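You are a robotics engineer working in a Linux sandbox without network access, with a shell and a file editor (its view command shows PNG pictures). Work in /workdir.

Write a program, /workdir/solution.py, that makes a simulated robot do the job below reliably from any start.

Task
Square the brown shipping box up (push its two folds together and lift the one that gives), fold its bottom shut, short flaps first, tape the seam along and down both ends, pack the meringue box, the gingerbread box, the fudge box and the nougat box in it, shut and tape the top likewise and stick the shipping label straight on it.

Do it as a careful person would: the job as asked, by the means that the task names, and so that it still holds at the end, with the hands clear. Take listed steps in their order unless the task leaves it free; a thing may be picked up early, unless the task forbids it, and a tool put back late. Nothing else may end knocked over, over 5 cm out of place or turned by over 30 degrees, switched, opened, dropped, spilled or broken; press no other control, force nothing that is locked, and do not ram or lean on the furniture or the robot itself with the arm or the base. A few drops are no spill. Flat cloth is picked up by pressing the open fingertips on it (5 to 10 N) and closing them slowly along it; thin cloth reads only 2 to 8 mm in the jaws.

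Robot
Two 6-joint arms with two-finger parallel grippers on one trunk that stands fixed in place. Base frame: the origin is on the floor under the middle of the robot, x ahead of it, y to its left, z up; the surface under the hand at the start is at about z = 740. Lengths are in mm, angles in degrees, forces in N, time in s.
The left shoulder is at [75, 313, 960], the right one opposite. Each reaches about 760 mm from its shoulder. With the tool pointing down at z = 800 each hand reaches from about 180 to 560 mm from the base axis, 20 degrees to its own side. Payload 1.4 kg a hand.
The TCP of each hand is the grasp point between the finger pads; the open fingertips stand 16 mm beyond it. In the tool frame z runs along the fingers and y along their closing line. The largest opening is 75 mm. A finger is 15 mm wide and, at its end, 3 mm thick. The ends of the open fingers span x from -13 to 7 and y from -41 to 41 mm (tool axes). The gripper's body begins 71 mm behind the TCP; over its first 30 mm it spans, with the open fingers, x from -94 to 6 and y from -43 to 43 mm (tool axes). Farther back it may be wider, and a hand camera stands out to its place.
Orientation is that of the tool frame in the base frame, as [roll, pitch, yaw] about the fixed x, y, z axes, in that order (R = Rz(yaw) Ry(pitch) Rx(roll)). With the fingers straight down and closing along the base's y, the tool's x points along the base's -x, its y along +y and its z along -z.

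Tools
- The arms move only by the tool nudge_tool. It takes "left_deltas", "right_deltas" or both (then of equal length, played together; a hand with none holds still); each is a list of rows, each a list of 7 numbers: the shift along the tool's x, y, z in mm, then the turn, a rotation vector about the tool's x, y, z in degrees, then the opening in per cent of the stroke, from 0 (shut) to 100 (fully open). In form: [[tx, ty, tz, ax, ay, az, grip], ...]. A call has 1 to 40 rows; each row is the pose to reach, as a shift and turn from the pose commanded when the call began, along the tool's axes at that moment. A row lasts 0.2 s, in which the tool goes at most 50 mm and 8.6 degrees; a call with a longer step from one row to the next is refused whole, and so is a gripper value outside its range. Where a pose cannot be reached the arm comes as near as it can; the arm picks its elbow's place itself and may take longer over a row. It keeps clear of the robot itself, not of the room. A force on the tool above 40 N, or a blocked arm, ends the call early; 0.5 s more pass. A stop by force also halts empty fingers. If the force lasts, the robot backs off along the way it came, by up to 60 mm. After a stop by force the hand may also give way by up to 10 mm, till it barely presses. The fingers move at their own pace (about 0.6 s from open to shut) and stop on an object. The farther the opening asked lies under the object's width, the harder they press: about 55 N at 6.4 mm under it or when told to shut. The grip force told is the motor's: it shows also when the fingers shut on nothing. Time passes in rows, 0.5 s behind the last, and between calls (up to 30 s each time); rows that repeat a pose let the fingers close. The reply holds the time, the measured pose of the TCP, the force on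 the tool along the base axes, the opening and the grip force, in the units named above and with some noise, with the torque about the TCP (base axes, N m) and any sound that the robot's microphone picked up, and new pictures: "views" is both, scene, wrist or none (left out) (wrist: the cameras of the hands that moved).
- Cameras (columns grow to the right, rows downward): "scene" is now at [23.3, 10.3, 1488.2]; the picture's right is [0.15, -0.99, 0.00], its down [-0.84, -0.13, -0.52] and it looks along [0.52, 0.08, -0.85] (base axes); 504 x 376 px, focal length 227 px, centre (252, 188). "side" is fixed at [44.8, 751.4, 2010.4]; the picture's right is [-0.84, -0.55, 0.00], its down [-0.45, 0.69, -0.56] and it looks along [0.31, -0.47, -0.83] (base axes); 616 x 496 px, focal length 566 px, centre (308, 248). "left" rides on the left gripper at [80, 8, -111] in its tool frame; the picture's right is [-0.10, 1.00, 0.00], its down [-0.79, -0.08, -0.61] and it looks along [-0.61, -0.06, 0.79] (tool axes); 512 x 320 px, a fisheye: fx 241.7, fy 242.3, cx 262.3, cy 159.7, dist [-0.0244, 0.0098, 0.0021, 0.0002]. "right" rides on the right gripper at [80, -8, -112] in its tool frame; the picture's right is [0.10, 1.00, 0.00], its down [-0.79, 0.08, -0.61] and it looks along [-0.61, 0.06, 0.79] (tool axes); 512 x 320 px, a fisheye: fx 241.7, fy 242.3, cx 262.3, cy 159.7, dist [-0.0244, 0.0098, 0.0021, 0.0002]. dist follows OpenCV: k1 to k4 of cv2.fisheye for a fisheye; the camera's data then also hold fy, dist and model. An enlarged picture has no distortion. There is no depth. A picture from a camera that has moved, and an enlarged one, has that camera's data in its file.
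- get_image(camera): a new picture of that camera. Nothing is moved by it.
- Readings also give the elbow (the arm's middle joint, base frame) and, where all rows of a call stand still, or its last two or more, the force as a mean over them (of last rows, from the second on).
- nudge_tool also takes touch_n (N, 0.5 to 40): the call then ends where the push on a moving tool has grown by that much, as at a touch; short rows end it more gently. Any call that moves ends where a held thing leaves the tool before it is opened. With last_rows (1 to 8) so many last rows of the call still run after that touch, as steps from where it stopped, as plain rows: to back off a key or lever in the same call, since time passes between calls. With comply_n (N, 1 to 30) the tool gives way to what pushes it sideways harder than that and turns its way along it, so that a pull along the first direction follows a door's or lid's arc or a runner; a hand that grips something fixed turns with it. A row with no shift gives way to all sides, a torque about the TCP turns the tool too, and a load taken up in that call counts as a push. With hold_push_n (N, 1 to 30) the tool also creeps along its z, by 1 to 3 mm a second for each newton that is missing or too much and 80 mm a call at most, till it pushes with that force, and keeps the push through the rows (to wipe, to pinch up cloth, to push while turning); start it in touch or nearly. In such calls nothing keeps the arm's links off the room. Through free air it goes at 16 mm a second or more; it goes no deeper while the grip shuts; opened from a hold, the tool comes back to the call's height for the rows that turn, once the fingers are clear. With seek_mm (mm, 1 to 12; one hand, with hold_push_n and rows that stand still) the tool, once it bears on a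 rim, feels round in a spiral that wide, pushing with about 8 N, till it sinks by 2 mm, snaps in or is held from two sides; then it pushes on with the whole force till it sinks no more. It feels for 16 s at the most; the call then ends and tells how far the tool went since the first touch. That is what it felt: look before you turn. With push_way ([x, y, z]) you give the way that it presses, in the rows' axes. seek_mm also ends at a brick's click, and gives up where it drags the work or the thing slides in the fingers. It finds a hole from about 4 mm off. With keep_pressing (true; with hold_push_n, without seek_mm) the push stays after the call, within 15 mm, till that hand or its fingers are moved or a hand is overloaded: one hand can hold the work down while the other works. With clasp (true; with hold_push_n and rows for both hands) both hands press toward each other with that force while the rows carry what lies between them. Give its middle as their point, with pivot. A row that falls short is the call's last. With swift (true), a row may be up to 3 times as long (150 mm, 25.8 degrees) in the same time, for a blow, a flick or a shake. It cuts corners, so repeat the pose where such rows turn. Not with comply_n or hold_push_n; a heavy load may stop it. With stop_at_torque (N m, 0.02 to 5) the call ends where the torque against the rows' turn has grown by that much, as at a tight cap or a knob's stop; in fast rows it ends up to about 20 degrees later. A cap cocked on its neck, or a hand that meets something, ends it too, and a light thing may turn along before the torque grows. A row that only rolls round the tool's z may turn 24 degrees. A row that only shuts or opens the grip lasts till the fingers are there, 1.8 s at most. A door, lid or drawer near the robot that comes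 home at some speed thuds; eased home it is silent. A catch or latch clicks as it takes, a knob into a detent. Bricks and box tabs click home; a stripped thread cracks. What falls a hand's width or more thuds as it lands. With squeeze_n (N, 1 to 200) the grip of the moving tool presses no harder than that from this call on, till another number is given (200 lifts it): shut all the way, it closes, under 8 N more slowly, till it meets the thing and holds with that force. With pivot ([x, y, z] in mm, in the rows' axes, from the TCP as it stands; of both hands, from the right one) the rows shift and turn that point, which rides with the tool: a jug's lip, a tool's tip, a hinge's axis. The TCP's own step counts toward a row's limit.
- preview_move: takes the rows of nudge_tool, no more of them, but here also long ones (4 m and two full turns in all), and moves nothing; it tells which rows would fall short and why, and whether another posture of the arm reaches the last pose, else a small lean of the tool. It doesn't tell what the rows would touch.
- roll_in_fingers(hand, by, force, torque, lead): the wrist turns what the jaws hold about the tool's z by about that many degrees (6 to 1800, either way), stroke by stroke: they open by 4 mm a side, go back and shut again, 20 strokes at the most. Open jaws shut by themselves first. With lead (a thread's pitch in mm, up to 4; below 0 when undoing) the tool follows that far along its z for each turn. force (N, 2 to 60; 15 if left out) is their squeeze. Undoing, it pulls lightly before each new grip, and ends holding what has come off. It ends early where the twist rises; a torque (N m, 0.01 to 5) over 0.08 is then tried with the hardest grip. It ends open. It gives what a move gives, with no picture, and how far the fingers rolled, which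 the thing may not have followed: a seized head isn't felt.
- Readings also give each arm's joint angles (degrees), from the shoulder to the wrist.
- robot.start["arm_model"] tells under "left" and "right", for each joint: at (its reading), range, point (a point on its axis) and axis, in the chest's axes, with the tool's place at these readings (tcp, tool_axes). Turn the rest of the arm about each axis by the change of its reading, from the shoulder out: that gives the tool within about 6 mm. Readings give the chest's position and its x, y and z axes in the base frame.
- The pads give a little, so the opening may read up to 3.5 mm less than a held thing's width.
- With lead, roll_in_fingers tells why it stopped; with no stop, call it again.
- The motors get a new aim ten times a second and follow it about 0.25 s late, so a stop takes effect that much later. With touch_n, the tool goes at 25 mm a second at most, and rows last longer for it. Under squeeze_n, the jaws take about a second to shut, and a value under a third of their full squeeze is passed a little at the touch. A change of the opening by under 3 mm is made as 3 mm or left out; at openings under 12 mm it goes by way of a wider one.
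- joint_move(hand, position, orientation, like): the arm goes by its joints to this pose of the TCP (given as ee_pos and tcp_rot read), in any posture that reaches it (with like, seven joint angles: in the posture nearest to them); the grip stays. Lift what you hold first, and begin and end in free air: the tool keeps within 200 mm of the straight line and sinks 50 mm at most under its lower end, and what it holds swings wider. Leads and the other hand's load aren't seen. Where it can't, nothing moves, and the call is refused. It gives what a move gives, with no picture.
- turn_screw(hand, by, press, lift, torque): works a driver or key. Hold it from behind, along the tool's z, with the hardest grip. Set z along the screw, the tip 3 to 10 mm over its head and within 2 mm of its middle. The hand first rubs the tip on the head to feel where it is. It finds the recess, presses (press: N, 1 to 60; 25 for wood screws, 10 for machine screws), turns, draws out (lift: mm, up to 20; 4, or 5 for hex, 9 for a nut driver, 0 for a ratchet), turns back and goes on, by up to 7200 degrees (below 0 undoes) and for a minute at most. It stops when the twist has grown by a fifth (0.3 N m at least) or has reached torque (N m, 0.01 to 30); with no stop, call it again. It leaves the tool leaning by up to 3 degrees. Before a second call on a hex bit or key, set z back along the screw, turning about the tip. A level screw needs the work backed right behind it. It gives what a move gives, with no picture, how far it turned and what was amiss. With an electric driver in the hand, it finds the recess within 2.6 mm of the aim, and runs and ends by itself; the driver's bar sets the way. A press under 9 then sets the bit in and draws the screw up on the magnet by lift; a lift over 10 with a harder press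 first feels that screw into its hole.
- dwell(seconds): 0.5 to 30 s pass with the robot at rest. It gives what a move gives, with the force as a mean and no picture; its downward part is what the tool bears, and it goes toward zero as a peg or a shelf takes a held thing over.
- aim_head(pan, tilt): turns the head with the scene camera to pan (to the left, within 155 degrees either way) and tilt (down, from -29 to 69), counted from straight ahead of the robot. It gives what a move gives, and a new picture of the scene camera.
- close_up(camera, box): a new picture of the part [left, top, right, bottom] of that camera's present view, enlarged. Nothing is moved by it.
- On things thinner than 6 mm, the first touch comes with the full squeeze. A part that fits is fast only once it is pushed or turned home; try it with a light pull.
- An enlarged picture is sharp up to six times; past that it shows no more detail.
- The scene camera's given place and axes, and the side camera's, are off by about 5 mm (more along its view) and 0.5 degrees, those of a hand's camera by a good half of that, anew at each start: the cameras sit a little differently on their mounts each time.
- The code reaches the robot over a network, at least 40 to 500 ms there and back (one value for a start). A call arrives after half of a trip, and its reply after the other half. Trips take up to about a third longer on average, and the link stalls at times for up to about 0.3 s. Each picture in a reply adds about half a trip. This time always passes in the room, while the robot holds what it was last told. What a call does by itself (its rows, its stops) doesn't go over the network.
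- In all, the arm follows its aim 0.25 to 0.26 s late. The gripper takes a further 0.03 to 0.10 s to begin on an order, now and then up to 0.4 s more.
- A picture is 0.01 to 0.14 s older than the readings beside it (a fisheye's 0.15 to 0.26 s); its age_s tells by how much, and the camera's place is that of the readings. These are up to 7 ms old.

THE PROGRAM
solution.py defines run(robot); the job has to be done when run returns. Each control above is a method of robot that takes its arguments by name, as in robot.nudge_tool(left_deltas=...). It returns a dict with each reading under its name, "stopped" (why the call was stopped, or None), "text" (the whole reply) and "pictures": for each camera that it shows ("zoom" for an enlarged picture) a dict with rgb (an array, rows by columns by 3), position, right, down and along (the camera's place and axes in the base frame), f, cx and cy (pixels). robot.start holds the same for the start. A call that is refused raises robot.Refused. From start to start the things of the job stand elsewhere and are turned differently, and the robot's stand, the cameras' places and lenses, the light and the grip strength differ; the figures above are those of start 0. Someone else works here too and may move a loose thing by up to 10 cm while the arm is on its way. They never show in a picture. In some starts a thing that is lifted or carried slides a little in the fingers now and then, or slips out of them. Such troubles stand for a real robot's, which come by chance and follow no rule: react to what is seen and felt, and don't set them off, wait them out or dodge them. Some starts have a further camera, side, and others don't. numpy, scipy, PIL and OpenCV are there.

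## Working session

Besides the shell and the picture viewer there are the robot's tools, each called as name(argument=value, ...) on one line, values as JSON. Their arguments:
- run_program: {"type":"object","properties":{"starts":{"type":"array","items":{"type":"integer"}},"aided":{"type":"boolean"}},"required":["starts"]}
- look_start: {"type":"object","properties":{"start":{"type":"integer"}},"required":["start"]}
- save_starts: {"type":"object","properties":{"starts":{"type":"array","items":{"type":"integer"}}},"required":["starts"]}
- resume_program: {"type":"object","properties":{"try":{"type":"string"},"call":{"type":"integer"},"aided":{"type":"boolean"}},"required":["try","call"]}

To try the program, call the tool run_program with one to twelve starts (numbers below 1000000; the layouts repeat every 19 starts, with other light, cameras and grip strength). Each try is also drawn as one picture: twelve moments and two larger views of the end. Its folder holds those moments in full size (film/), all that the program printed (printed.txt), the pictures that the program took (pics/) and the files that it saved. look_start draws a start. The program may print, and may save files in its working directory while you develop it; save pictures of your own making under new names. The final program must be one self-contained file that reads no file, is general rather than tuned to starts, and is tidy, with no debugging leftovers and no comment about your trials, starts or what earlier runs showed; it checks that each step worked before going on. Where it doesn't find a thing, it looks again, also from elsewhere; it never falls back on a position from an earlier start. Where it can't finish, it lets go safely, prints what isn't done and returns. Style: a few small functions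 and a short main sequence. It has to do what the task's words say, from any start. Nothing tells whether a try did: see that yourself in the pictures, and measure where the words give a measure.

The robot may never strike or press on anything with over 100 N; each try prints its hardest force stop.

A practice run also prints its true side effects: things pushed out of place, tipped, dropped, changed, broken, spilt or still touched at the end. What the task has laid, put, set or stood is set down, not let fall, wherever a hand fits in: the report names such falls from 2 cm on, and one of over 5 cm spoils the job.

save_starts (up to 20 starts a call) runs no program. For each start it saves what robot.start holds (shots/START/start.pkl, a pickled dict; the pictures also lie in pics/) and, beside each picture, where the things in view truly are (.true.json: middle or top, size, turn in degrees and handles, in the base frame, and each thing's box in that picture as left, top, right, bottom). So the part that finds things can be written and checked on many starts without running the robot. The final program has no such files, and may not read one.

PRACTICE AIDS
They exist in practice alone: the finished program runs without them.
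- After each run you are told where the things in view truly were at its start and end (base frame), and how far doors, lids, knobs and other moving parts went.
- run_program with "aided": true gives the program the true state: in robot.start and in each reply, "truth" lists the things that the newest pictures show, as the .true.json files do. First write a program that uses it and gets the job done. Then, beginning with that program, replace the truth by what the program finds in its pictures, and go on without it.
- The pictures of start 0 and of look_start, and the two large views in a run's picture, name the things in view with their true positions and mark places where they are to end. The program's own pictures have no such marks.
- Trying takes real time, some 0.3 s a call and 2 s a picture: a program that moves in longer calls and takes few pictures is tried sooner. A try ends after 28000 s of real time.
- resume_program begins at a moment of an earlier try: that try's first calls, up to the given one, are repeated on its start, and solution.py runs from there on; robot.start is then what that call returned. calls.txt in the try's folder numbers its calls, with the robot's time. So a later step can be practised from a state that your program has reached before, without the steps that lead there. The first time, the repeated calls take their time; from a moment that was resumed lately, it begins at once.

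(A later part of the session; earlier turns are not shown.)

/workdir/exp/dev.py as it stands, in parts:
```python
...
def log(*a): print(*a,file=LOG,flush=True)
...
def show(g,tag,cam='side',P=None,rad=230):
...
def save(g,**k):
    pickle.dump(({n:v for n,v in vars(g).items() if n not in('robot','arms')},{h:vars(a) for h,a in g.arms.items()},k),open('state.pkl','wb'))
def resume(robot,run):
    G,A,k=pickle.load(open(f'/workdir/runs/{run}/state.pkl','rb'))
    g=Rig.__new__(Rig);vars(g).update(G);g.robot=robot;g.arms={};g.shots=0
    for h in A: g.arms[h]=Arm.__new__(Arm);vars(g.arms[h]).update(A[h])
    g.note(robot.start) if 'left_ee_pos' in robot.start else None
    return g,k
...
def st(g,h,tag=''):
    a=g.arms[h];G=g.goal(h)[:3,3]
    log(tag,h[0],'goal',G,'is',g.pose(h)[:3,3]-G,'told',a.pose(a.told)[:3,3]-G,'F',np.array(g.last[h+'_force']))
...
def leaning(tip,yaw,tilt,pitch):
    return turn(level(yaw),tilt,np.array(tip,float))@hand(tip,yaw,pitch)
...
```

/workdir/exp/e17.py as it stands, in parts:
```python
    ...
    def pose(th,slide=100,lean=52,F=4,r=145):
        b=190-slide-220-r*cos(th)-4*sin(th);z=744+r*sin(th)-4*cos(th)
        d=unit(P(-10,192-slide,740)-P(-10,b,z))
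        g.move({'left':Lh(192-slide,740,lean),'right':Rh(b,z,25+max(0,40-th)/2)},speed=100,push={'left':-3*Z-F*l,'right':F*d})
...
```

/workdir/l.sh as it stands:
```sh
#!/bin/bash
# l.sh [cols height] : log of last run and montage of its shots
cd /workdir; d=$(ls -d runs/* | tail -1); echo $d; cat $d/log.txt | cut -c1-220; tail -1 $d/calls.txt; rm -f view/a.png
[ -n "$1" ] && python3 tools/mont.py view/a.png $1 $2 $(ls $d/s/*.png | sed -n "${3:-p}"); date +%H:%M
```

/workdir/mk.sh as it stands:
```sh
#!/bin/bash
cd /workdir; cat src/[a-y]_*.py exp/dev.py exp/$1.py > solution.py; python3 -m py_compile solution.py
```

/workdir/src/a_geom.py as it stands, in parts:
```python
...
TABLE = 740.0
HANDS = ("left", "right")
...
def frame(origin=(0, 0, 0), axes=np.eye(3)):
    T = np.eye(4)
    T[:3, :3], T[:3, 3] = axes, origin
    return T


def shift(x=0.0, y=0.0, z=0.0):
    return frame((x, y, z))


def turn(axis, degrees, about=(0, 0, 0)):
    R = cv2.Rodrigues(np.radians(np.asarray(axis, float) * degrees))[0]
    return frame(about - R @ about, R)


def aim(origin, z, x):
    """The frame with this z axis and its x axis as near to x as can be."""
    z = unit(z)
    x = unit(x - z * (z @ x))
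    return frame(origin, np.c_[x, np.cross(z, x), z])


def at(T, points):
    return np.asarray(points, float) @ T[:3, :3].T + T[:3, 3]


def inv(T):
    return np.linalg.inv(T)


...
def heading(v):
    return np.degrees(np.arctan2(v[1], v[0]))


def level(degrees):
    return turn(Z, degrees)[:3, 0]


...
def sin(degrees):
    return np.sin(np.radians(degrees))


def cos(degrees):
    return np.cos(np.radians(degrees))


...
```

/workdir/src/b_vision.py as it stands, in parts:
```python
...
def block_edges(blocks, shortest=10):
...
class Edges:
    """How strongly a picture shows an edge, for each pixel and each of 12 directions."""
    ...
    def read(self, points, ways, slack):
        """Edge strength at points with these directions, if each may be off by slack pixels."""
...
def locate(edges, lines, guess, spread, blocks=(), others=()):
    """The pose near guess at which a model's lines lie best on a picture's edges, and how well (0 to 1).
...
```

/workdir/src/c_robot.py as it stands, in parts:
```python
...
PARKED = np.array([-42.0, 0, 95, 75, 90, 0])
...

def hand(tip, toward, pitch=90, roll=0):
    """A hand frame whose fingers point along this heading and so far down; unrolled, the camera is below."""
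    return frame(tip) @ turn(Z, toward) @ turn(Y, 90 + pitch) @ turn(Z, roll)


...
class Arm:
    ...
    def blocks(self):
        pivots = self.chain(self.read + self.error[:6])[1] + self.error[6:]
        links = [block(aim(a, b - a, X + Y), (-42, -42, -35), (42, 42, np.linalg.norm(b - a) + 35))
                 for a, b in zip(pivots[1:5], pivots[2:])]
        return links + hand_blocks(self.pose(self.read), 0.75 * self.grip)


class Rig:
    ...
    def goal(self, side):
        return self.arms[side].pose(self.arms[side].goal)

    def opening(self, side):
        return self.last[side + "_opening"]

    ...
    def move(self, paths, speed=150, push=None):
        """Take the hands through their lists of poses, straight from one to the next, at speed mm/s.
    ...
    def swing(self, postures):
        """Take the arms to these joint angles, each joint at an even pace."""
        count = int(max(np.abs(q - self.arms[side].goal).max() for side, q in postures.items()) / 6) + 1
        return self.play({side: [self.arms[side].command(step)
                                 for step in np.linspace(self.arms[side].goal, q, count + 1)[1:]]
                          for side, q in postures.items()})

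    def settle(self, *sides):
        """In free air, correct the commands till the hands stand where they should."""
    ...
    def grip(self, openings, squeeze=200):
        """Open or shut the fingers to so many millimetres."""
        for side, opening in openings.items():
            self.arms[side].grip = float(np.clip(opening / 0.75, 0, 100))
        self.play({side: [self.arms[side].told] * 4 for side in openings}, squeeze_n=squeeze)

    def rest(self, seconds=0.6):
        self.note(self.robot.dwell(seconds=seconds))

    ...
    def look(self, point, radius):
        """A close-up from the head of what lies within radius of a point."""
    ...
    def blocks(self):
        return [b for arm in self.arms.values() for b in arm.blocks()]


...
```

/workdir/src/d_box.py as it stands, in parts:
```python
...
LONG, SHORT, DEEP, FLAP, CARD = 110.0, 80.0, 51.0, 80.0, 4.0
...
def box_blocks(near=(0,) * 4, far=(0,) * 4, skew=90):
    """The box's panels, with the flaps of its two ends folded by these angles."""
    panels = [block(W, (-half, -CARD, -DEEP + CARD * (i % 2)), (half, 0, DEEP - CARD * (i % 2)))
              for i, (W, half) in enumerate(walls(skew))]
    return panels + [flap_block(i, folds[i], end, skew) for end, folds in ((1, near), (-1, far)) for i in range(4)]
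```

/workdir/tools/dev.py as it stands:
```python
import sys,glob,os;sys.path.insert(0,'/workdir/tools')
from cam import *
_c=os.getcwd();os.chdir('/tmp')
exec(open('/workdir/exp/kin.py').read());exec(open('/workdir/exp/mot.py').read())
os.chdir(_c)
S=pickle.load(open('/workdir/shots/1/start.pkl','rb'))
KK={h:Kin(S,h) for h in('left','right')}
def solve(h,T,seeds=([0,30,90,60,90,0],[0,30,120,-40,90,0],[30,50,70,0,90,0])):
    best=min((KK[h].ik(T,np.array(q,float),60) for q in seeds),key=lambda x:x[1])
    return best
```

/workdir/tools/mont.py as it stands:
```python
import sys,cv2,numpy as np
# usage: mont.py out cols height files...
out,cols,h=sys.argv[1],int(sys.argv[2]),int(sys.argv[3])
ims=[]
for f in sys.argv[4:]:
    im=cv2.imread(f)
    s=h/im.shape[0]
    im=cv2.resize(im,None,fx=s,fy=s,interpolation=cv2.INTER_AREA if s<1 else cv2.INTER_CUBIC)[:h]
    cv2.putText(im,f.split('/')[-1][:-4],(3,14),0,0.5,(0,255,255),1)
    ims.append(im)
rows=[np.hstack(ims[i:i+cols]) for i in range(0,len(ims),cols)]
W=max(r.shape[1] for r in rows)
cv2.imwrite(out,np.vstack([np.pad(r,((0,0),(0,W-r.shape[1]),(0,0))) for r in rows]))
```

resume_program(try="017_start1", call=72, aided=true)

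```text
start 1: the program ran to its end; ended at 179 s after 32 calls; force stops 0; side effects: none; picture: runs/037_start1/film.png
truly, at the start (base frame, mm): meringue box middle [409.0, 337.0, 761.0], turned -169.0 degrees; brown shipping box inside top [433.0, 180.0, 823.0], turned -90.0 degrees; gingerbread box middle [401.0, 509.0, 757.0], turned -46.0 degrees; fudge box middle [491.0, -370.0, 755.0], turned 93.0 degrees; nougat box middle [379.0, -408.0, 754.0], turned 130.0 degrees; shipping label middle [583.0, 400.0, 815.0], turned -90.0 degrees; short toadstool stem middle [448.0, -570.0, 777.0], turned -90.0 degrees; tall toadstool stem middle [498.0, -620.0, 788.0], turned -90.0 degrees; chocolate fir middle [548.0, -570.0, 795.0], turned -90.0 degrees; red tape gun middle [486.0, -204.0, 769.0], turned -2.0 degrees; short toadstool stem middle [448.0, -670.0, 777.0], turned -90.0 degrees; chocolate fir middle [548.0, -620.0, 795.0], turned -90.0 degrees; cake pillar middle [598.0, -570.0, 801.0], turned -90.0 degrees; drying block middle [523.0, -645.0, 754.0], turned -90.0 degrees; chocolate fir middle [548.0, -670.0, 795.0], turned -90.0 degrees; cake pillar middle [598.0, -620.0, 801.0], turned -90.0 degrees
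truly, at the end (base frame, mm): brown shipping box middle [474.0, 176.0, 742.0], turned -89.0 degrees; meringue box middle [409.0, 337.0, 761.0], turned -169.0 degrees; brown shipping box inside top [429.0, 175.0, 823.0], turned -89.0 degrees; gingerbread box middle [401.0, 509.0, 757.0], turned -46.0 degrees; fudge box middle [491.0, -370.0, 755.0], turned 93.0 degrees; shipping label middle [583.0, 400.0, 815.0], turned -90.0 degrees; brown shipping box right bottom flap middle [390.0, -16.0, 745.0], turned to -0.0 degrees (shut 90.0, open 0.0); brown shipping box front bottom flap middle [383.0, 174.0, 742.0], turned to 0.0 degrees (shut 90.0, open 0.0); brown shipping box left bottom flap middle [386.0, 205.0, 748.0], turned to 0.3 degrees (shut 90.0, open 0.0); red tape gun middle [486.0, -204.0, 769.0], turned -2.0 degrees; brown shipping box back wall middle [477.0, 16.0, 751.0], turned to 178.0 degrees (shut 90.0, open 0.0); brown shipping box back bottom flap middle [385.0, 14.0, 751.0], turned to 0.4 degrees (shut 90.0, open 0.0); brown shipping box left wall middle [474.0, 206.0, 748.0], turned to 2.0 degrees (shut 90.0, open 0.0); brown shipping box back top flap middle [568.0, 18.0, 751.0], turned to 0.0 degrees (shut 90.0, open 0.0); brown shipping box front top flap middle [565.0, 177.0, 742.0], turned to 0.0 degrees (shut 90.0, open 0.0); brown shipping box left top flap middle [561.0, 207.0, 748.0], turned to 0.0 degrees (shut 90.0, open 0.0)
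truly, parts that move: brown shipping box left bottom flap turns from 90 (shut) to 0 (open) degrees: 0 at the start, 0 to 0.4 on the way, 0.3 at the end; brown shipping box front bottom flap turns from 90 (shut) to 0 (open) degrees: 0 at the start, 0 to 0 on the way, 0 at the end; brown shipping box left wall turns from 90 (shut) to 0 (open) degrees: 2 at the start, 2 to 2 on the way, 2 at the end; brown shipping box right wall turns from 90 (shut) to 0 (open) degrees: 2 at the start, 2 to 2 on the way, 2 at the end; brown shipping box right bottom flap turns from 90 (shut) to 0 (open) degrees: -0 at the start, -0.1 to -0 on the way, -0 at the end; brown shipping box back bottom flap turns from 90 (shut) to 0 (open) degrees: 0 at the start, 0 to 0.4 on the way, 0.4 at the end; brown shipping box back wall turns from 90 (shut) to 0 (open) degrees: 178 at the start, 178 to 178 on the way, 178 at the end; brown shipping box right top flap turns from 90 (shut) to 0 (open) degrees: -0 at the start, -0 to -0 on the way, 0 at the end
```

```bash
cd /workdir && ./l.sh 4 300
```

```text
runs/037_start1
down | bw=178 lw=2 rw=2 | in [433.0, 180.0, 823.0] -90.0 | tips [395.3 134.4 751. ] [ 434.8 -101.7  737. ]
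  op 0.0 39.4 [('left wall', 2.0)]
 l goal [396.3 118.5 744. ] is [-4.8  1.5  0.1] told [-2.2  4.9 -4.7] F [ 6.8 -4.9  3.2]
in | bw=178 lw=2 rw=2 | in [430.0, 174.0, 823.0] -89.0 | tips [391.4 120.  744.1] [ 434.1 -102.4  736.9]
  op 0.0 39.2 [('left wall', 2.0)]
 l goal [396.3 118.5 744. ] is [-5.1  2.2 -1.1] told [-10.7  11.  -21.5] F [ 4.5 -4.1  9.6]
 l goal [396.3 118.5 744. ] is [-5.5  1.7 -0.4] told [-0.2  3.4 -0.4] F [ 2.6 -2.8  2.1]
th10 | bw=178 lw=2 rw=2 | in [429.0, 175.0, 823.0] -89.0 | tips [391.2 121.7 764.3] [ 430.3 -106.9  737.5]
  op 0.0 38.8 [('left wall', 2.0)]
th15 | bw=178 lw=2 rw=2 | in [429.0, 175.0, 823.0] -89.0 | tips [391.  125.1 777.5] [ 430.3 -106.9  737.5]
  op 0.0 38.8 [('left wall', 2.0)]
th20 | bw=178 lw=2 rw=2 | in [429.0, 175.0, 823.0] -89.0 | tips [389.8 127.4 789.8] [ 430.3 -106.9  737.5]
  op 0.0 39.1 [('left wall', 2.0)]
th25 | bw=178 lw=2 rw=2 | in [429.0, 175.0, 823.0] -89.0 | tips [392.2 131.  803.5] [ 430.1 -107.   737.9]
  op 0.0 39.0 [('left wall', 2.0)]
th30 | bw=178 lw=2 rw=2 | in [429.0, 175.0, 823.0] -89.0 | tips [391.6 135.7 815.7] [ 430.4 -107.7  737.9]
  op 0.0 39.3 [('left wall', 2.0)]
th35 | bw=178 lw=2 rw=2 | in [429.0, 175.0, 823.0] -89.0 | tips [391.5 141.5 827.6] [ 430.4 -107.7  737.9]
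  op 0.0 39.6 [('left wall', 2.0)]
104 178.8 s dwell
08:43
```

```bash
cd /workdir && cat > exp/e14.py <<'EOF'
def run(robot):
    g,k=resume(robot,'017_start1');B=k['box'];c=B[:3,3];yaw=heading(B[:3,0])+90
    f,l=level(yaw),level(yaw+90)
    P=lambda a,b,z:np.r_[(c+a*f+b*l)[:2],z]
    H=lambda a,b,z:hand(P(a,b,z),yaw,88)
    R=lambda b,z:leaning(P(-30,-b,z),yaw,3,85)
    g.grip({'left':0,'right':0})
    g.move({'left':H(-68,37,860),'right':R(200,860)})
    g.move({'left':H(-68,37,770),'right':R(200,770)},speed=80);g.settle(*HANDS)
    def S(tag,cam='scene'):
        t=show(g,tag,cam,P=c+Z*50,rad=170);log('  op',g.opening('left'),g.last['left_gripper_force'],[(k,v['now']) for k,v in t.items() if 'now' in v and k=='left wall'])
    g.move({'left':H(-68,37,753),'right':R(198,740)},speed=30)
    g.move({'left':H(-68,37,753),'right':R(194,740)},push={'left':-1*Z,'right':-3*Z});S('down')
    for b in range(27,-40,-8):
        g.move({'left':H(-68,b,751)},speed=30);now=(g.pose('left')[:3,3]-c)@l
        if g.pose('left')[2,3]<748 or now-b>24: break
    b=now+3
    g.move({'left':H(-68,b,744)},push={'left':-2*Z});st(g,'left');S('in');z0=g.pose('left')[2,3]
    g.move({'left':H(-68,b,744),'right':R(200,745)},push={'left':0*Z,'right':0*Z});st(g,'left')
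    z=744
    while g.pose('left')[2,3]<z0+3.5:
        z+=1.5;g.move({'left':H(-68,b,z)});st(g,'left')
    g.grip({'left':14});S('spread');g.grip({'left':0});S('shut?');g.grip({'left':14});S('spread')
    for th in(10,15,20):
        g.move({'left':H(-68,b+120*(1-cos(th)),z+160*(sin(th)-sin(2)))},speed=60);S('th%d'%th)
    g.rest(5);S('rest')
    g.move({'left':H(-68,b+2,z+20)},speed=60);S('low')
    g.grip({'left':0});S('shut?')
    g.rest();save(g,box=B)
EOF
./mk.sh e14
```

```text
(no output)
```

resume_program(try="017_start1", call=72, aided=true)

```text
start 1: the program ran to its end; ended at 220 s after 48 calls; force stops 0; side effects: order left bottom is still touched; order back bottom is still touched; picture: runs/038_start1/film.png
truly, at the start (base frame, mm): meringue box middle [409.0, 337.0, 761.0], turned -169.0 degrees; brown shipping box inside top [433.0, 180.0, 823.0], turned -90.0 degrees; gingerbread box middle [401.0, 509.0, 757.0], turned -46.0 degrees; fudge box middle [491.0, -370.0, 755.0], turned 93.0 degrees; nougat box middle [379.0, -408.0, 754.0], turned 130.0 degrees; shipping label middle [583.0, 400.0, 815.0], turned -90.0 degrees; short toadstool stem middle [448.0, -570.0, 777.0], turned -90.0 degrees; tall toadstool stem middle [498.0, -620.0, 788.0], turned -90.0 degrees; chocolate fir middle [548.0, -570.0, 795.0], turned -90.0 degrees; red tape gun middle [486.0, -204.0, 769.0], turned -2.0 degrees; short toadstool stem middle [448.0, -670.0, 777.0], turned -90.0 degrees; chocolate fir middle [548.0, -620.0, 795.0], turned -90.0 degrees; cake pillar middle [598.0, -570.0, 801.0], turned -90.0 degrees; drying block middle [523.0, -645.0, 754.0], turned -90.0 degrees; chocolate fir middle [548.0, -670.0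, 795.0], turned -90.0 degrees; cake pillar middle [598.0, -620.0, 801.0], turned -90.0 degrees
truly, at the end (base frame, mm): brown shipping box middle [476.0, 176.0, 750.0], turned -90.0 degrees; meringue box middle [409.0, 337.0, 761.0], turned -169.0 degrees; brown shipping box inside top [430.0, 171.0, 830.0], turned -90.0 degrees; gingerbread box middle [401.0, 509.0, 757.0], turned -46.0 degrees; fudge box middle [491.0, -370.0, 755.0], turned 93.0 degrees; shipping label middle [583.0, 400.0, 815.0], turned -90.0 degrees; brown shipping box front bottom flap middle [385.0, 176.0, 748.0], turned to 1.4 degrees (shut 90.0, open 0.0); brown shipping box left bottom flap middle [388.0, 207.0, 771.0], turned to -3.4 degrees (shut 90.0, open 0.0); brown shipping box right bottom flap middle [390.0, -14.0, 752.0], turned to 1.2 degrees (shut 90.0, open 0.0); brown shipping box left wall middle [476.0, 207.0, 771.0], turned to 11.0 degrees (shut 90.0, open 0.0); brown shipping box back bottom flap middle [385.0, 17.0, 774.0], turned to -2.9 degrees (shut 90.0, open 0.0); red tape gun middle [486.0, -204.0, 769.0], turned -2.0 degrees; brown shipping box back wall middle [476.0, 17.0, 775.0], turned to 169.0 degrees (shut 90.0, open 0.0); brown shipping box front top flap middle [568.0, 176.0, 752.0], turned to -0.0 degrees (shut 90.0, open 0.0); brown shipping box back top flap middle [568.0, 18.0, 778.0], turned to 0.0 degrees (shut 90.0, open 0.0); brown shipping box left top flap middle [563.0, 207.0, 773.0], turned to 0.0 degrees (shut 90.0, open 0.0)
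truly, parts that move: brown shipping box left bottom flap turns from 90 (shut) to 0 (open) degrees: 0 at the start, -4.8 to 0.4 on the way, -3.4 at the end; brown shipping box front bottom flap turns from 90 (shut) to 0 (open) degrees: 0 at the start, 0 to 1.4 on the way, 1.4 at the end; brown shipping box left wall turns from 90 (shut) to 0 (open) degrees: 2 at the start, 2 to 15.8 on the way, 11 at the end; brown shipping box right wall turns from 90 (shut) to 0 (open) degrees: 2 at the start, 2 to 15.8 on the way, 11 at the end; brown shipping box right bottom flap turns from 90 (shut) to 0 (open) degrees: -0 at the start, -0 to 1.2 on the way, 1.2 at the end; brown shipping box back bottom flap turns from 90 (shut) to 0 (open) degrees: 0 at the start, -4.8 to 0.4 on the way, -2.9 at the end; brown shipping box back wall turns from 90 (shut) to 0 (open) degrees: 178 at the start, 164.2 to 178 on the way, 169 at the end; brown shipping box right top flap turns from 90 (shut) to 0 (open) degrees: -0 at the start, -0 to -0 on the way, 0 at the end
```

```bash
cd /workdir && ./l.sh 4 300
```

```text
runs/038_start1
down | bw=178 lw=2 rw=2 | in [433.0, 180.0, 823.0] -90.0 | tips [397.5 132.7 751.4] [ 431.4 -104.7  736.8]
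  op 0.0 39.5 [('left wall', 2.0)]
 l goal [396.3 116.4 744. ] is [-1.5  2.6 -0.1] told [-0.6  3.9 -5.8] F [ 6.9 -5.   3. ]
in | bw=178 lw=2 rw=2 | in [431.0, 173.0, 823.0] -89.0 | tips [394.7 119.  743.9] [ 431.3 -104.6  736.8]
  op 0.0 38.7 [('left wall', 2.0)]
 l goal [396.3 116.4 744. ] is [-1.7  2.2  0.3] told [ 1.4  2.4 -1.5] F [ 2.2 -2.   1.3]
 l goal [396.3 116.4 745.5] is [-1.7  2.3 -1.2] told [-2.5  4.2  0.3] F [ 5.7 -4.5 -0.4]
 l goal [396.3 116.4 747. ] is [-1.7  2.3 -2.7] told [-1.9  4.   1.5] F [ 5.5 -3.3 -1.2]
 l goal [396.3 116.4 748.5] is [-2.1  2.5 -4.1] told [0.2 3.  2.5] F [-0.6 -0.9 -1.7]
 l goal [396.3 116.4 750. ] is [-2.7  2.9 -5.1] told [2.4 1.9 3.6] F [-3.5  0.7 -2.2]
 l goal [396.3 116.4 751.5] is [-1.7  2.7 -5.7] told [4.6 0.9 4.8] F [-3.   0.2 -3.4]
 l goal [396.3 116.4 753. ] is [-1.9  2.8 -6.8] told [5.3 0.6 5.2] F [-2.6 -0.1 -4.4]
 l goal [396.3 116.4 754.5] is [-2.3  3.  -8.2] told [5.3 0.6 5.2] F [-2.1  0.  -3.9]
 l goal [396.3 116.4 756. ] is [-2.8  4.  -9.6] told [5.3 0.6 5.2] F [-1.7 -0.9 -4. ]
 l goal [396.3 116.4 757.5] is [ -2.8   4.  -10.4] told [5.3 0.6 5.2] F [ 0.2  0.4 -5.1]
 l goal [396.3 116.4 759. ] is [ -4.2   4.6 -10.5] told [5.2 0.6 5.2] F [-0.1 -0.2 -5. ]
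spread | bw=177 lw=3 rw=3 | in [432.0, 174.0, 823.0] -90.0 | tips [392.1 120.7 750.4] [ 428.8 -107.8  737.7]
  op 0.0 0.1 [('left wall', 2.6)]
shut? | bw=177 lw=3 rw=3 | in [432.0, 174.0, 823.0] -90.0 | tips [392.5 121.  751.5] [ 428.9 -108.7  738.1]
  op 0.0 0.2 [('left wall', 3.0)]
spread | bw=177 lw=3 rw=3 | in [432.0, 174.0, 823.0] -90.0 | tips [392.6 121.  752.6] [ 428.6 -108.8  738.4]
  op 0.0 0.1 [('left wall', 3.3)]
th10 | bbf=-1 bw=171 lbf=-1 lw=9 rw=9 | in [430.0, 171.0, 829.0] -90.0 | tips [392.  121.3 770.5] [ 428.6 -108.8  738.4]
  op 0.3 0.1 [('left wall', 8.9)]
th15 | bbf=-3 bw=168 lbf=-3 lw=12 rw=12 | in [427.0, 168.0, 834.0] -90.0 | tips [389.8 122.4 783.2] [ 428.6 -108.8  738.4]
  op 0.8 0.0 [('left wall', 12.1)]
th20 | bbf=-5 bw=165 lbf=-4 lw=15 rw=15 | in [426.0, 168.0, 839.0] -90.0 | tips [388.9 124.5 795.6] [ 428.6 -108.8  738.4]
  op 1.4 0.0 [('left wall', 15.3)]
rest | bbf=-5 bw=164 lbf=-5 lw=16 rw=16 | in [426.0, 169.0, 839.0] -90.0 | tips [388.9 126.1 797.3] [ 428.  -109.1  738.8]
  op 1.4 0.1 [('left wall', 15.8)]
low | bbf=-3 bw=169 fbf=1 lbf=-3 lw=11 rbf=1 rw=11 | in [429.0, 171.0, 832.0] -90.0 | tips [390.  121.8 778.8] [ 428.  -109.1  738.8]
  op 0.8 0.0 [('left wall', 11.0)]
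shut? | bbf=-3 bw=169 fbf=1 lbf=-3 lw=11 rbf=1 rw=11 | in [429.0, 171.0, 830.0] -90.0 | tips [390.5 121.6 777.2] [ 428.2 -108.7  739.6]
  op 1.1 0.1 [('left wall', 11.0)]
120 219.8 s dwell
08:46
```

```bash
cd /workdir && python3 - <<'EOF'
import re
s=open('src/c_robot.py').read()
s=s.replace('''def hand(tip, toward, pitch=90, roll=0):
    """A hand frame whose fingers point along this heading and so far down; unrolled, the camera is below."""
    return frame(tip) @ turn(Z, toward) @ turn(Y, 90 + pitch) @ turn(Z, roll)''','''def hand(tip, toward=0, pitch=90, roll=0, lean=0):
    """A hand frame whose fingers point along this heading and so far down, leaning to the right.

    Unrolled, the camera is below the hand; a roll of 90 takes it to the left.
    """
    return frame(tip) @ turn(Z, toward) @ turn(X, lean) @ turn(Y, 90 + pitch) @ turn(Z, roll)''')
open('src/c_robot.py','w').write(s)
EOF
cat > exp/e14.py <<'EOF'
def run(robot):
    g,k=resume(robot,'017_start1');B=k['box'];c=B[:3,3];F=shift(c[0],c[1],TABLE)@turn(Z,heading(B[:3,0])+90);l=F[:3,1]
    L=lambda b,z:F@hand((-68,b,z),0,88,lean=-10)
    R=lambda b,z:F@hand((-42,b,z),0,85,lean=3)
    loc=lambda h:at(inv(F),g.pose(h)[:3,3])
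    def S(tag,cam='scene'):
        t=show(g,tag,cam,P=c+Z*50,rad=200);log('  ',loc('left'),loc('right'),[(k,v['now']) for k,v in t.items() if 'now' in v and k=='left wall'])
    g.grip({'left':0,'right':0})
    g.move({'left':L(41,120),'right':R(-200,120)})
    g.move({'left':L(41,30),'right':R(-200,30)},speed=80);g.settle(*HANDS)
    g.move({'left':L(41,12),'right':R(-200,0)},speed=40,push={'left':-2*Z,'right':-4*Z});S('down');z0=loc('left')[2]
    g.move({'right':R(-194,0)},push={'right':-4*Z+l})
    g.move({'left':L(-8,10)},speed=15);S('swept');b=loc('left')[1]
    g.move({'left':L(b+3,2)},speed=40,push={'left':-3*Z});S('in')
    g.move({'left':L(b,4),'right':R(-194,0)},push={'left':-5*l,'right':-4*Z+4*l});S('clasp')
    for h in(20,40,60):
        g.move({'left':L(b-h*h/440,4+h)},speed=40);S('h%d'%h)
    g.rest(4);S('rest')
    g.move({'left':L(b,25)},speed=40);S('low')
    g.move({'left':L(b+3,25),'right':R(-200,5)},push={'left':0*l,'right':0*l});S('let')
    g.move({'left':L(b+15,100)},speed=80);S('off')
    g.rest();save(g,box=B)
EOF
./mk.sh e14
```

```text
(no output)
```

resume_program(try="017_start1", call=72, aided=true)

```text
start 1: the program ran to its end; ended at 183 s after 31 calls; force stops 0; side effects: none; picture: runs/039_start1/film.png
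truly, at the start (base frame, mm): meringue box middle [409.0, 337.0, 761.0], turned -169.0 degrees; brown shipping box inside top [433.0, 180.0, 823.0], turned -90.0 degrees; gingerbread box middle [401.0, 509.0, 757.0], turned -46.0 degrees; fudge box middle [491.0, -370.0, 755.0], turned 93.0 degrees; nougat box middle [379.0, -408.0, 754.0], turned 130.0 degrees; shipping label middle [583.0, 400.0, 815.0], turned -90.0 degrees; short toadstool stem middle [448.0, -570.0, 777.0], turned -90.0 degrees; tall toadstool stem middle [498.0, -620.0, 788.0], turned -90.0 degrees; chocolate fir middle [548.0, -570.0, 795.0], turned -90.0 degrees; red tape gun middle [486.0, -204.0, 769.0], turned -2.0 degrees; short toadstool stem middle [448.0, -670.0, 777.0], turned -90.0 degrees; chocolate fir middle [548.0, -620.0, 795.0], turned -90.0 degrees; cake pillar middle [598.0, -570.0, 801.0], turned -90.0 degrees; drying block middle [523.0, -645.0, 754.0], turned -90.0 degrees; chocolate fir middle [548.0, -670.0, 795.0], turned -90.0 degrees; cake pillar middle [598.0, -620.0, 801.0], turned -90.0 degrees
truly, at the end (base frame, mm): brown shipping box middle [479.0, 171.0, 742.0], turned -89.0 degrees; meringue box middle [409.0, 337.0, 761.0], turned -169.0 degrees; brown shipping box inside top [434.0, 170.0, 823.0], turned -89.0 degrees; gingerbread box middle [401.0, 509.0, 757.0], turned -46.0 degrees; fudge box middle [491.0, -370.0, 755.0], turned 93.0 degrees; shipping label middle [583.0, 400.0, 815.0], turned -90.0 degrees; brown shipping box right bottom flap middle [395.0, -21.0, 745.0], turned to -0.0 degrees (shut 90.0, open 0.0); brown shipping box front bottom flap middle [387.0, 169.0, 742.0], turned to -0.0 degrees (shut 90.0, open 0.0); brown shipping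 box back bottom flap middle [391.0, 9.0, 751.0], turned to 0.0 degrees (shut 90.0, open 0.0); brown shipping box left bottom flap middle [391.0, 199.0, 748.0], turned to 0.4 degrees (shut 90.0, open 0.0); brown shipping box back wall middle [482.0, 11.0, 751.0], turned to 178.0 degrees (shut 90.0, open 0.0); red tape gun middle [486.0, -204.0, 769.0], turned -2.0 degrees; brown shipping box left wall middle [478.0, 201.0, 748.0], turned to 2.0 degrees (shut 90.0, open 0.0); brown shipping box back top flap middle [573.0, 13.0, 751.0], turned to 0.0 degrees (shut 90.0, open 0.0); brown shipping box front top flap middle [570.0, 173.0, 742.0], turned to 0.0 degrees (shut 90.0, open 0.0); brown shipping box left top flap middle [566.0, 203.0, 748.0], turned to 0.0 degrees (shut 90.0, open 0.0)
truly, parts that move: brown shipping box left bottom flap turns from 90 (shut) to 0 (open) degrees: 0 at the start, 0 to 0.4 on the way, 0.4 at the end; brown shipping box front bottom flap turns from 90 (shut) to 0 (open) degrees: 0 at the start, 0 to 0 on the way, -0 at the end; brown shipping box left wall turns from 90 (shut) to 0 (open) degrees: 2 at the start, 2 to 2 on the way, 2 at the end; brown shipping box right bottom flap turns from 90 (shut) to 0 (open) degrees: -0 at the start, -0 to -0 on the way, -0 at the end; brown shipping box right wall turns from 90 (shut) to 0 (open) degrees: 2 at the start, 2 to 2 on the way, 2 at the end; brown shipping box back bottom flap turns from 90 (shut) to 0 (open) degrees: 0 at the start, 0 to 0 on the way, 0 at the end; brown shipping box back wall turns from 90 (shut) to 0 (open) degrees: 178 at the start, 178 to 178 on the way, 178 at the end; brown shipping box right top flap turns from 90 (shut) to 0 (open) degrees: -0 at the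 start, -0 to -0 on the way, -0 at the end
```

```bash
cd /workdir && ./l.sh 4 300
```

```text
runs/039_start1
down | bw=178 lw=2 rw=2 | in [433.0, 180.0, 823.0] -90.0 | tips [390.7 136.5 750.7] [ 411.5 -109.2  736.5]
   [-73.6  41.5  10.7] [ -52.5 -204.2   -3.5] [('left wall', 2.0)]
swept | bw=178 lw=2 rw=2 | in [434.0, 170.0, 823.0] -89.0 | tips [392.3 116.8 751.1] [ 411.5 -107.8  736.3]
   [-72.   21.7  11.1] [ -52.6 -202.9   -3.7] [('left wall', 2.0)]
in | bw=178 lw=2 rw=2 | in [434.0, 170.0, 823.0] -89.0 | tips [393.4 118.5 750.4] [ 411.8 -107.9  736.7]
   [-70.9  23.4  10.4] [ -52.2 -203.    -3.3] [('left wall', 2.0)]
clasp | bw=178 lw=2 rw=2 | in [434.0, 170.0, 824.0] -89.0 | tips [397.1  95.3 755.8] [ 411.  -106.7  736.4]
   [-67.2   0.3  15.8] [ -53.  -201.7   -3.6] [('left wall', 2.0)]
h20 | bw=178 lw=2 rw=2 | in [434.0, 170.0, 824.0] -89.0 | tips [395.8  95.  759.7] [ 411.6 -106.4  736.8]
   [-68.4  -0.1  19.7] [ -52.4 -201.5   -3.2] [('left wall', 2.0)]
h40 | bw=178 lw=2 rw=2 | in [434.0, 170.0, 824.0] -89.0 | tips [398.7  92.9 779.6] [ 411.2 -106.6  736.8]
   [-65.6  -2.2  39.6] [ -52.8 -201.7   -3.2] [('left wall', 2.0)]
h60 | bw=178 lw=2 rw=2 | in [434.0, 170.0, 824.0] -89.0 | tips [397.9  87.6 799.6] [ 411.3 -106.9  736.8]
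   [-66.4  -7.4  59.6] [ -52.7 -201.9   -3.2] [('left wall', 2.0)]
rest | bw=178 lw=2 rw=2 | in [434.0, 170.0, 824.0] -89.0 | tips [396.3  87.4 800.5] [ 411.6 -105.9  737.1]
   [-68.   -7.7  60.5] [ -52.4 -201.    -2.9] [('left wall', 2.0)]
low | bw=178 lw=2 rw=2 | in [434.0, 170.0, 824.0] -89.0 | tips [398.3  93.9 769.4] [ 411.  -106.6  736.4]
   [-66.   -1.1  29.4] [ -53.1 -201.6   -3.6] [('left wall', 2.0)]
let | bw=178 lw=2 rw=2 | in [434.0, 170.0, 823.0] -89.0 | tips [400.4 111.1 765.3] [ 412.5 -109.8  737.3]
   [-63.8  16.1  25.3] [ -51.5 -204.9   -2.7] [('left wall', 2.0)]
off | bw=178 lw=2 rw=2 | in [434.0, 170.0, 823.0] -89.0 | tips [394.1 126.5 832.5] [ 412.5 -110.3  736.9]
   [-70.2  31.4  92.5] [ -51.5 -205.3   -3.1] [('left wall', 2.0)]
103 182.6 s dwell
08:48
```

```bash
cd /workdir && cat > exp/e14.py <<'EOF'
def run(robot):
    g,k=resume(robot,'017_start1');B=k['box'];c=B[:3,3];F=shift(c[0],c[1],TABLE)@turn(Z,heading(B[:3,0])+90);l=F[:3,1]
    L=lambda b,z:F@hand((-68,b,z),0,88,lean=-10)@shift(y=-38.7)
    R=lambda b,z:F@hand((-42,b,z),0,85,lean=10)
    loc=lambda h:at(inv(F)@g.pose(h),(0,38.7*(h=='left'),0))
    def S(tag,cam='scene'):
        t=show(g,tag,cam,P=c+Z*50,rad=200);log('  ',loc('left'),loc('right'),[(k,v['now']) for k,v in t.items() if 'now' in v and k=='left wall'])
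    g.grip({'left':75,'right':0})
    g.move({'left':L(30,120),'right':R(-200,120)})
    g.move({'left':L(30,26),'right':R(-200,26)},speed=80);g.settle(*HANDS)
    for db in(0,3.5,-3.5,7,-7):
        g.move({'left':L(30+db,24)},speed=40,push={'left':0*Z});g.settle('left');S('over')
        g.move({'left':L(30+db,2)},speed=30);g.rest();S('down')
        if loc('left')[2]<7.5: break
    b=loc('left')[1]
    g.move({'right':R(-200,-4)},speed=40);g.move({'right':R(-194,0)},push={'right':-3*Z})
    g.move({'left':L(b-5,4),'right':R(-194,0)},push={'left':-3*l,'right':-3*Z+3*l});S('clasp')
    for h in(20,40,60):
        g.move({'left':L(b-5-h*h/440,4+h)},speed=40);S('h%d'%h)
    g.rest(4);S('rest')
    g.move({'left':L(b-5,25)},speed=40);S('low')
    g.move({'left':L(b,25),'right':R(-200,5)},push={'left':0*l,'right':0*l});S('let')
    g.move({'left':L(b+15,100)},speed=80);S('off')
    g.rest();save(g,box=B)
EOF
./mk.sh e14
```

```text
(no output)
```

resume_program(try="017_start1", call=72, aided=true)

```text
start 1: the program ran to its end; ended at 181 s after 31 calls; force stops 0; side effects: none; picture: runs/040_start1/film.png
truly, at the start (base frame, mm): meringue box middle [409.0, 337.0, 761.0], turned -169.0 degrees; brown shipping box inside top [433.0, 180.0, 823.0], turned -90.0 degrees; gingerbread box middle [401.0, 509.0, 757.0], turned -46.0 degrees; fudge box middle [491.0, -370.0, 755.0], turned 93.0 degrees; nougat box middle [379.0, -408.0, 754.0], turned 130.0 degrees; shipping label middle [583.0, 400.0, 815.0], turned -90.0 degrees; short toadstool stem middle [448.0, -570.0, 777.0], turned -90.0 degrees; tall toadstool stem middle [498.0, -620.0, 788.0], turned -90.0 degrees; chocolate fir middle [548.0, -570.0, 795.0], turned -90.0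 degrees; red tape gun middle [486.0, -204.0, 769.0], turned -2.0 degrees; short toadstool stem middle [448.0, -670.0, 777.0], turned -90.0 degrees; chocolate fir middle [548.0, -620.0, 795.0], turned -90.0 degrees; cake pillar middle [598.0, -570.0, 801.0], turned -90.0 degrees; drying block middle [523.0, -645.0, 754.0], turned -90.0 degrees; chocolate fir middle [548.0, -670.0, 795.0], turned -90.0 degrees; cake pillar middle [598.0, -620.0, 801.0], turned -90.0 degrees
truly, at the end (base frame, mm): brown shipping box middle [470.0, 180.0, 742.0], turned -88.0 degrees; meringue box middle [409.0, 337.0, 761.0], turned -169.0 degrees; brown shipping box inside top [425.0, 178.0, 824.0], turned -88.0 degrees; gingerbread box middle [401.0, 509.0, 757.0], turned -46.0 degrees; fudge box middle [491.0, -370.0, 755.0], turned 93.0 degrees; shipping label middle [583.0, 400.0, 815.0], turned -90.0 degrees; brown shipping box right bottom flap middle [390.0, -14.0, 745.0], turned to 0.0 degrees (shut 90.0, open 0.0); brown shipping box back bottom flap middle [385.0, 16.0, 751.0], turned to 0.0 degrees (shut 90.0, open 0.0); brown shipping box back wall middle [476.0, 20.0, 751.0], turned to 178.0 degrees (shut 90.0, open 0.0); red tape gun middle [486.0, -204.0, 769.0], turned -2.0 degrees; brown shipping box front bottom flap middle [379.0, 176.0, 742.0], turned to -0.0 degrees (shut 90.0, open 0.0); brown shipping box left bottom flap middle [381.0, 206.0, 748.0], turned to 0.4 degrees (shut 90.0, open 0.0); brown shipping box left wall middle [469.0, 210.0, 748.0], turned to 2.0 degrees (shut 90.0, open 0.0); brown shipping box back top flap middle [568.0, 24.0, 751.0], turned to 0.0 degrees (shut 90.0, open 0.0); brown shipping box front top flap middle [561.0, 183.0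, 742.0], turned to 0.2 degrees (shut 90.0, open 0.0); brown shipping box left top flap middle [556.0, 213.0, 748.0], turned to 0.0 degrees (shut 90.0, open 0.0)
truly, parts that move: brown shipping box left bottom flap turns from 90 (shut) to 0 (open) degrees: 0 at the start, 0 to 0.5 on the way, 0.4 at the end; brown shipping box back bottom flap turns from 90 (shut) to 0 (open) degrees: 0 at the start, 0 to 0 on the way, 0 at the end; brown shipping box front bottom flap turns from 90 (shut) to 0 (open) degrees: 0 at the start, 0 to 0 on the way, -0 at the end; brown shipping box right bottom flap turns from 90 (shut) to 0 (open) degrees: -0 at the start, -0 to -0 on the way, 0 at the end; brown shipping box back wall turns from 90 (shut) to 0 (open) degrees: 178 at the start, 173.5 to 178 on the way, 178 at the end; brown shipping box right wall turns from 90 (shut) to 0 (open) degrees: 2 at the start, 2 to 6.5 on the way, 2 at the end; brown shipping box left wall turns from 90 (shut) to 0 (open) degrees: 2 at the start, 2 to 6.5 on the way, 2 at the end; brown shipping box right top flap turns from 90 (shut) to 0 (open) degrees: -0 at the start, -0 to 0.5 on the way, 0.3 at the end
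```

```bash
cd /workdir && ./l.sh 4 300
```

```text
runs/040_start1
over | bw=178 lw=2 rw=2 | in [433.0, 180.0, 823.0] -90.0 | tips [396.3  87.4 770.5] [ 421.2 -103.8  765.9]
   [-68.   30.4  23.8] [ -42.9 -198.9   25.9] [('left wall', 2.0)]
down | bw=178 lw=2 rw=2 | in [433.0, 180.0, 823.0] -90.0 | tips [396.6  85.6 750.7] [ 421.  -103.5  766. ]
   [-67.8  28.6   3.6] [ -43.  -198.6   26. ] [('left wall', 2.0)]
clasp | bw=178 lw=2 rw=2 | in [433.0, 177.0, 824.0] -89.0 | tips [395.9  78.7 750.8] [416.4 -98.3 736.6]
   [-68.4  21.7   3.6] [ -47.6 -193.3   -3.4] [('left wall', 2.0)]
h20 | bw=177 lw=3 rw=3 | in [427.0, 175.0, 829.0] -88.0 | tips [392.4  78.6 758.6] [417.  -98.  736.9]
   [-72.1  21.6  11.7] [ -47.  -193.1   -3.1] [('left wall', 3.1)]
h40 | bw=174 lw=6 rw=6 | in [428.0, 167.0, 844.0] -88.0 | tips [391.5  77.4 778.6] [416.6 -98.2 737. ]
   [-73.   20.4  31.9] [ -47.4 -193.2   -3. ] [('left wall', 6.2)]
h60 | bw=174 lw=6 rw=6 | in [428.0, 157.0, 868.0] -88.0 | tips [391.1  73.5 799.9] [417.2 -97.9 737.3]
   [-73.5  16.5  53.3] [ -46.8 -193.    -2.7] [('left wall', 6.5)]
rest | bw=174 lw=6 rw=6 | in [427.0, 157.0, 870.0] -87.0 | tips [390.8  73.9 800.9] [417.1 -97.9 737. ]
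   [-73.8  16.9  54.5] [ -46.9 -193.    -3. ] [('left wall', 6.5)]
low | bw=174 lw=6 rw=6 | in [428.0, 170.0, 839.0] -88.0 | tips [390.6  78.8 772. ] [416.7 -98.1 737. ]
   [-73.7  21.9  25.4] [ -47.4 -193.1   -3. ] [('left wall', 5.8)]
let | bw=178 lw=2 rw=2 | in [425.0, 178.0, 824.0] -88.0 | tips [393.   85.2 767.2] [ 418.1 -102.4  737.3]
   [-71.5  28.2  20.5] [ -45.9 -197.5   -2.7] [('left wall', 2.0)]
off | bw=178 lw=2 rw=2 | in [425.0, 178.0, 824.0] -88.0 | tips [395.5 100.5 838.6] [ 417.5 -102.8  736.9]
   [-69.   43.6  92.1] [ -46.5 -197.8   -3.1] [('left wall', 2.0)]
103 181.2 s dwell
08:49
```

```bash
cd /workdir && cat > src/e_square.py <<'EOF'


# ---------------------------------------------------------------- squaring up

# A bench frame lies on the table under the flat box: x away from the robot, y toward the left fold.
FOLD, SLOT, JAW = LONG + SHORT, LONG - SHORT, 37.5


def lying(skew):
    """The frame of the box in a bench frame under the middle of its front wall."""
    return aim((0, -SHORT * cos(skew), CARD + SHORT * sin(skew)), -X, -Y)


def find_flat(rig, bench, radius, spread):
    model = box_blocks(skew=3)
    mount = shift(y=SHORT) @ lying(3)
    T, fit = locate(Edges(rig.look(bench[:3, 3], radius)), block_edges(model), bench @ mount,
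                    (spread[0], 0, spread[0], 0, spread[1], 0), model, rig.blocks())
    log("flat", (T @ inv(mount))[:3, 3], fit)
    return T @ inv(mount)


def prise(rig, bench):
    """Spread the fingers in the slot between two flaps and lift, so that the folds leave their dead centre."""
    along = -68 if bench[0, 3] > 385 else 64
    pose = lambda y, z: bench @ hand((along, y, z), pitch=87)
    tip = lambda: at(inv(bench), rig.pose("left")[:3, 3])
    rig.move({"left": [pose(SLOT, 130), pose(SLOT, 30)]})
    drift = 0
    for y in SLOT + np.array([0, 2, -2, 4, -4, 1, -1, 6, -6]):
        rig.move({"left": pose(y - drift, 22)}, speed=40)
        rig.settle("left")
        rig.move({"left": pose(y - drift, 0)}, speed=30)
        rig.rest()
        log("hop", y, tip())
        if tip()[2] < 7.5:
            break
        drift += 0.7 * (tip()[1] - y)
    else:
        return
    y = tip()[1]
    rig.move({"left": pose(y, 5)})
    rig.grip({"left": 14})
    rig.move({"left": [pose(y, 50), pose(y + 5, 100)]}, speed=50)
    rig.rest(6)
    dev(rig, "lifted")
    rig.grip({"left": 0})
    for z in range(110, 190, 10):
        dev(rig, "z%d %.1f %.1f" % (z, rig.opening("left"), rig.last["left_gripper_force"]))
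        if rig.last["left_gripper_force"] > 10:
            break
        rig.move({"left": pose(y + 5, z)}, speed=50)
        rig.rest(3)
    rig.move({"left": pose(y + 60, 170)})


def erect(rig, bench, over=152):
    """Push the folds together, lift the right one and take it past square, since the card springs back."""
    def hands(skew, lean):
        slide = 2 * SHORT * (1 - cos(min(skew, 85)))
        fold = np.array([-30, SLOT * -1 - slide - 2 * SHORT * cos(skew), 2 * SHORT * sin(skew) + 2 * CARD])
        drop = np.interp(skew, (3, 20, 70, 88), (15, 14, 14, 4))
        return {"left": bench @ hand((-20, FOLD + 2 - slide, 0), pitch=85, lean=-np.interp(skew, (20, 85), (0, 35))),
                "right": bench @ hand(fold - (0, 2, drop), pitch=78, lean=lean) @ shift(y=JAW)}

    left = bench[:3, 1]
    start = hands(3, 15)
    out = {"left": frame(9 * left) @ start["left"], "right": frame(-9 * left) @ start["right"]}
    rig.grip({"left": 0, "right": 75})
    rig.move({side: [shift(z=140) @ T, shift(z=25) @ T] for side, T in out.items()})
    rig.settle(*HANDS)
    rig.move({side: shift(z=-5) @ T for side, T in out.items()}, speed=40)
    rig.rest()
    dev(rig, "down")
    rig.move(start, push={"left": -4 * left - 3 * Z, "right": 4 * left})
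    dev(rig, "squeeze")
    for skew in (12, 25, 40, 55, 70, 85):
        rig.move(hands(skew, np.interp(skew, (70, 88), (15, 4))), speed=60,
                 push={"right": 4 * (cos(skew * 0.42) * left - sin(skew * 0.42) * Z)})
        dev(rig, "th%d" % skew)
    rig.move({"right": hands(92, 3)["right"]}, speed=60, push={"right": 2 * left - 6 * Z})
    dev(rig, "top")
    rig.move({"left": [frame(20 * left + 20 * Z) @ rig.goal("left"), frame(70 * left + 200 * Z) @ rig.goal("left")]},
             push={"left": np.zeros(3)})
    dev(rig, "leftoff")
    for skew, down in ((105, 6), (120, 5), (135, 3), (over, 2.5)):
        rig.move({"right": hands(skew, 0)["right"]}, speed=60, push={"right": 1.5 * left - down * Z})
        dev(rig, "th%d" % skew)
    rig.rest(18)
    dev(rig, "held")
    rig.move({"right": [hands(skew, 0)["right"] for skew in (135, 120, 105)]}, speed=60, push={"right": np.zeros(3)})
    rig.move({"right": shift(z=50) @ hands(92, 0)["right"]}, speed=60)
    dev(rig, "free")
EOF
cat >> exp/dev.py <<'EOF'
def dev(g,tag,rad=240):
    if not hasattr(g,'focus'): return
    t=show(g,tag,getattr(g,'cam','scene'),P=g.focus,rad=rad)
EOF
cat > exp/e14.py <<'EOF'
def run(robot):
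    g,k=resume(robot,'017_start1');B=k['box'];c=B[:3,3];F=shift(c[0],c[1],TABLE)@turn(Z,heading(B[:3,0])+90);g.focus=c+70*Z
    g.grip({'left':0})
    prise(g,F)
    g.swing({'left':PARKED});dev(g,'after')
    F=find_flat(g,F,200,(50,15))
    erect(g,F)
    g.rest();save(g,bench=F)
EOF
./mk.sh e14
```

```text
(no output)
```

resume_program(try="017_start1", call=72, aided=true)

```text
start 1: the program ran to its end; ended at 284 s after 74 calls; force stops 0; side effects: none; picture: runs/041_start1/film.png
truly, at the start (base frame, mm): meringue box middle [409.0, 337.0, 761.0], turned -169.0 degrees; brown shipping box inside top [433.0, 180.0, 823.0], turned -90.0 degrees; gingerbread box middle [401.0, 509.0, 757.0], turned -46.0 degrees; fudge box middle [491.0, -370.0, 755.0], turned 93.0 degrees; nougat box middle [379.0, -408.0, 754.0], turned 130.0 degrees; shipping label middle [583.0, 400.0, 815.0], turned -90.0 degrees; short toadstool stem middle [448.0, -570.0, 777.0], turned -90.0 degrees; tall toadstool stem middle [498.0, -620.0, 788.0], turned -90.0 degrees; chocolate fir middle [548.0, -570.0, 795.0], turned -90.0 degrees; red tape gun middle [486.0, -204.0, 769.0], turned -2.0 degrees; short toadstool stem middle [448.0, -670.0, 777.0], turned -90.0 degrees; chocolate fir middle [548.0, -620.0, 795.0], turned -90.0 degrees; cake pillar middle [598.0, -570.0, 801.0], turned -90.0 degrees; drying block middle [523.0, -645.0, 754.0], turned -90.0 degrees; chocolate fir middle [548.0, -670.0, 795.0], turned -90.0 degrees; cake pillar middle [598.0, -620.0, 801.0], turned -90.0 degrees
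truly, at the end (base frame, mm): brown shipping box middle [486.0, 149.0, 742.0], turned -92.0 degrees; meringue box middle [409.0, 337.0, 761.0], turned -169.0 degrees; brown shipping box inside top [441.0, 150.0, 823.0], turned -92.0 degrees; gingerbread box middle [401.0, 509.0, 757.0], turned -46.0 degrees; fudge box middle [491.0, -370.0, 755.0], turned 93.0 degrees; shipping label middle [583.0, 400.0, 815.0], turned -90.0 degrees; brown shipping box back wall middle [480.0, -2.0, 800.0], turned to 160.0 degrees (shut 90.0, open 0.0); brown shipping box back top flap middle [571.0, -5.0, 800.0], turned to 0.0 degrees (shut 90.0, open 0.0); brown shipping box left wall middle [487.0, 184.0, 773.0], turned to 20.0 degrees (shut 90.0, open 0.0); brown shipping box back bottom flap middle [389.0, 2.0, 800.0], turned to 0.5 degrees (shut 90.0, open 0.0); brown shipping box left bottom flap middle [400.0, 187.0, 773.0], turned to 0.3 degrees (shut 90.0, open 0.0); brown shipping box left top flap middle [574.0, 181.0, 773.0], turned to 0.0 degrees (shut 90.0, open 0.0); brown shipping box right bottom flap middle [391.0, -34.0, 769.0], turned to 0.0 degrees (shut 90.0, open 0.0); brown shipping box front bottom flap middle [394.0, 152.0, 742.0], turned to 0.8 degrees (shut 90.0, open 0.0); brown shipping box front top flap middle [577.0, 145.0, 742.0], turned to 0.4 degrees (shut 90.0, open 0.0); red tape gun middle [486.0, -204.0, 769.0], turned -2.0 degrees
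truly, parts that move: brown shipping box left bottom flap turns from 90 (shut) to 0 (open) degrees: 0 at the start, -11.1 to 0.4 on the way, 0.3 at the end; brown shipping box front bottom flap turns from 90 (shut) to 0 (open) degrees: 0 at the start, 0 to 1.1 on the way, 0.8 at the end; brown shipping box left wall turns from 90 (shut) to 0 (open) degrees: 2 at the start, 2 to 82.5 on the way, 20 at the end; brown shipping box back bottom flap turns from 90 (shut) to 0 (open) degrees: 0 at the start, -10.7 to 0.5 on the way, 0.5 at the end; brown shipping box back wall turns from 90 (shut) to 0 (open) degrees: 178 at the start, 97.5 to 178 on the way, 160 at the end; brown shipping box right bottom flap turns from 90 (shut) to 0 (open) degrees: -0 at the start, -0 to 0.1 on the way, 0 at the end; brown shipping box right wall turns from 90 (shut) to 0 (open) degrees: 2 at the start, 2 to 82.5 on the way, 20 at the end; brown shipping box front top flap turns from 90 (shut) to 0 (open) degrees: 0 at the start, 0 to 0.5 on the way, 0.4 at the end
```

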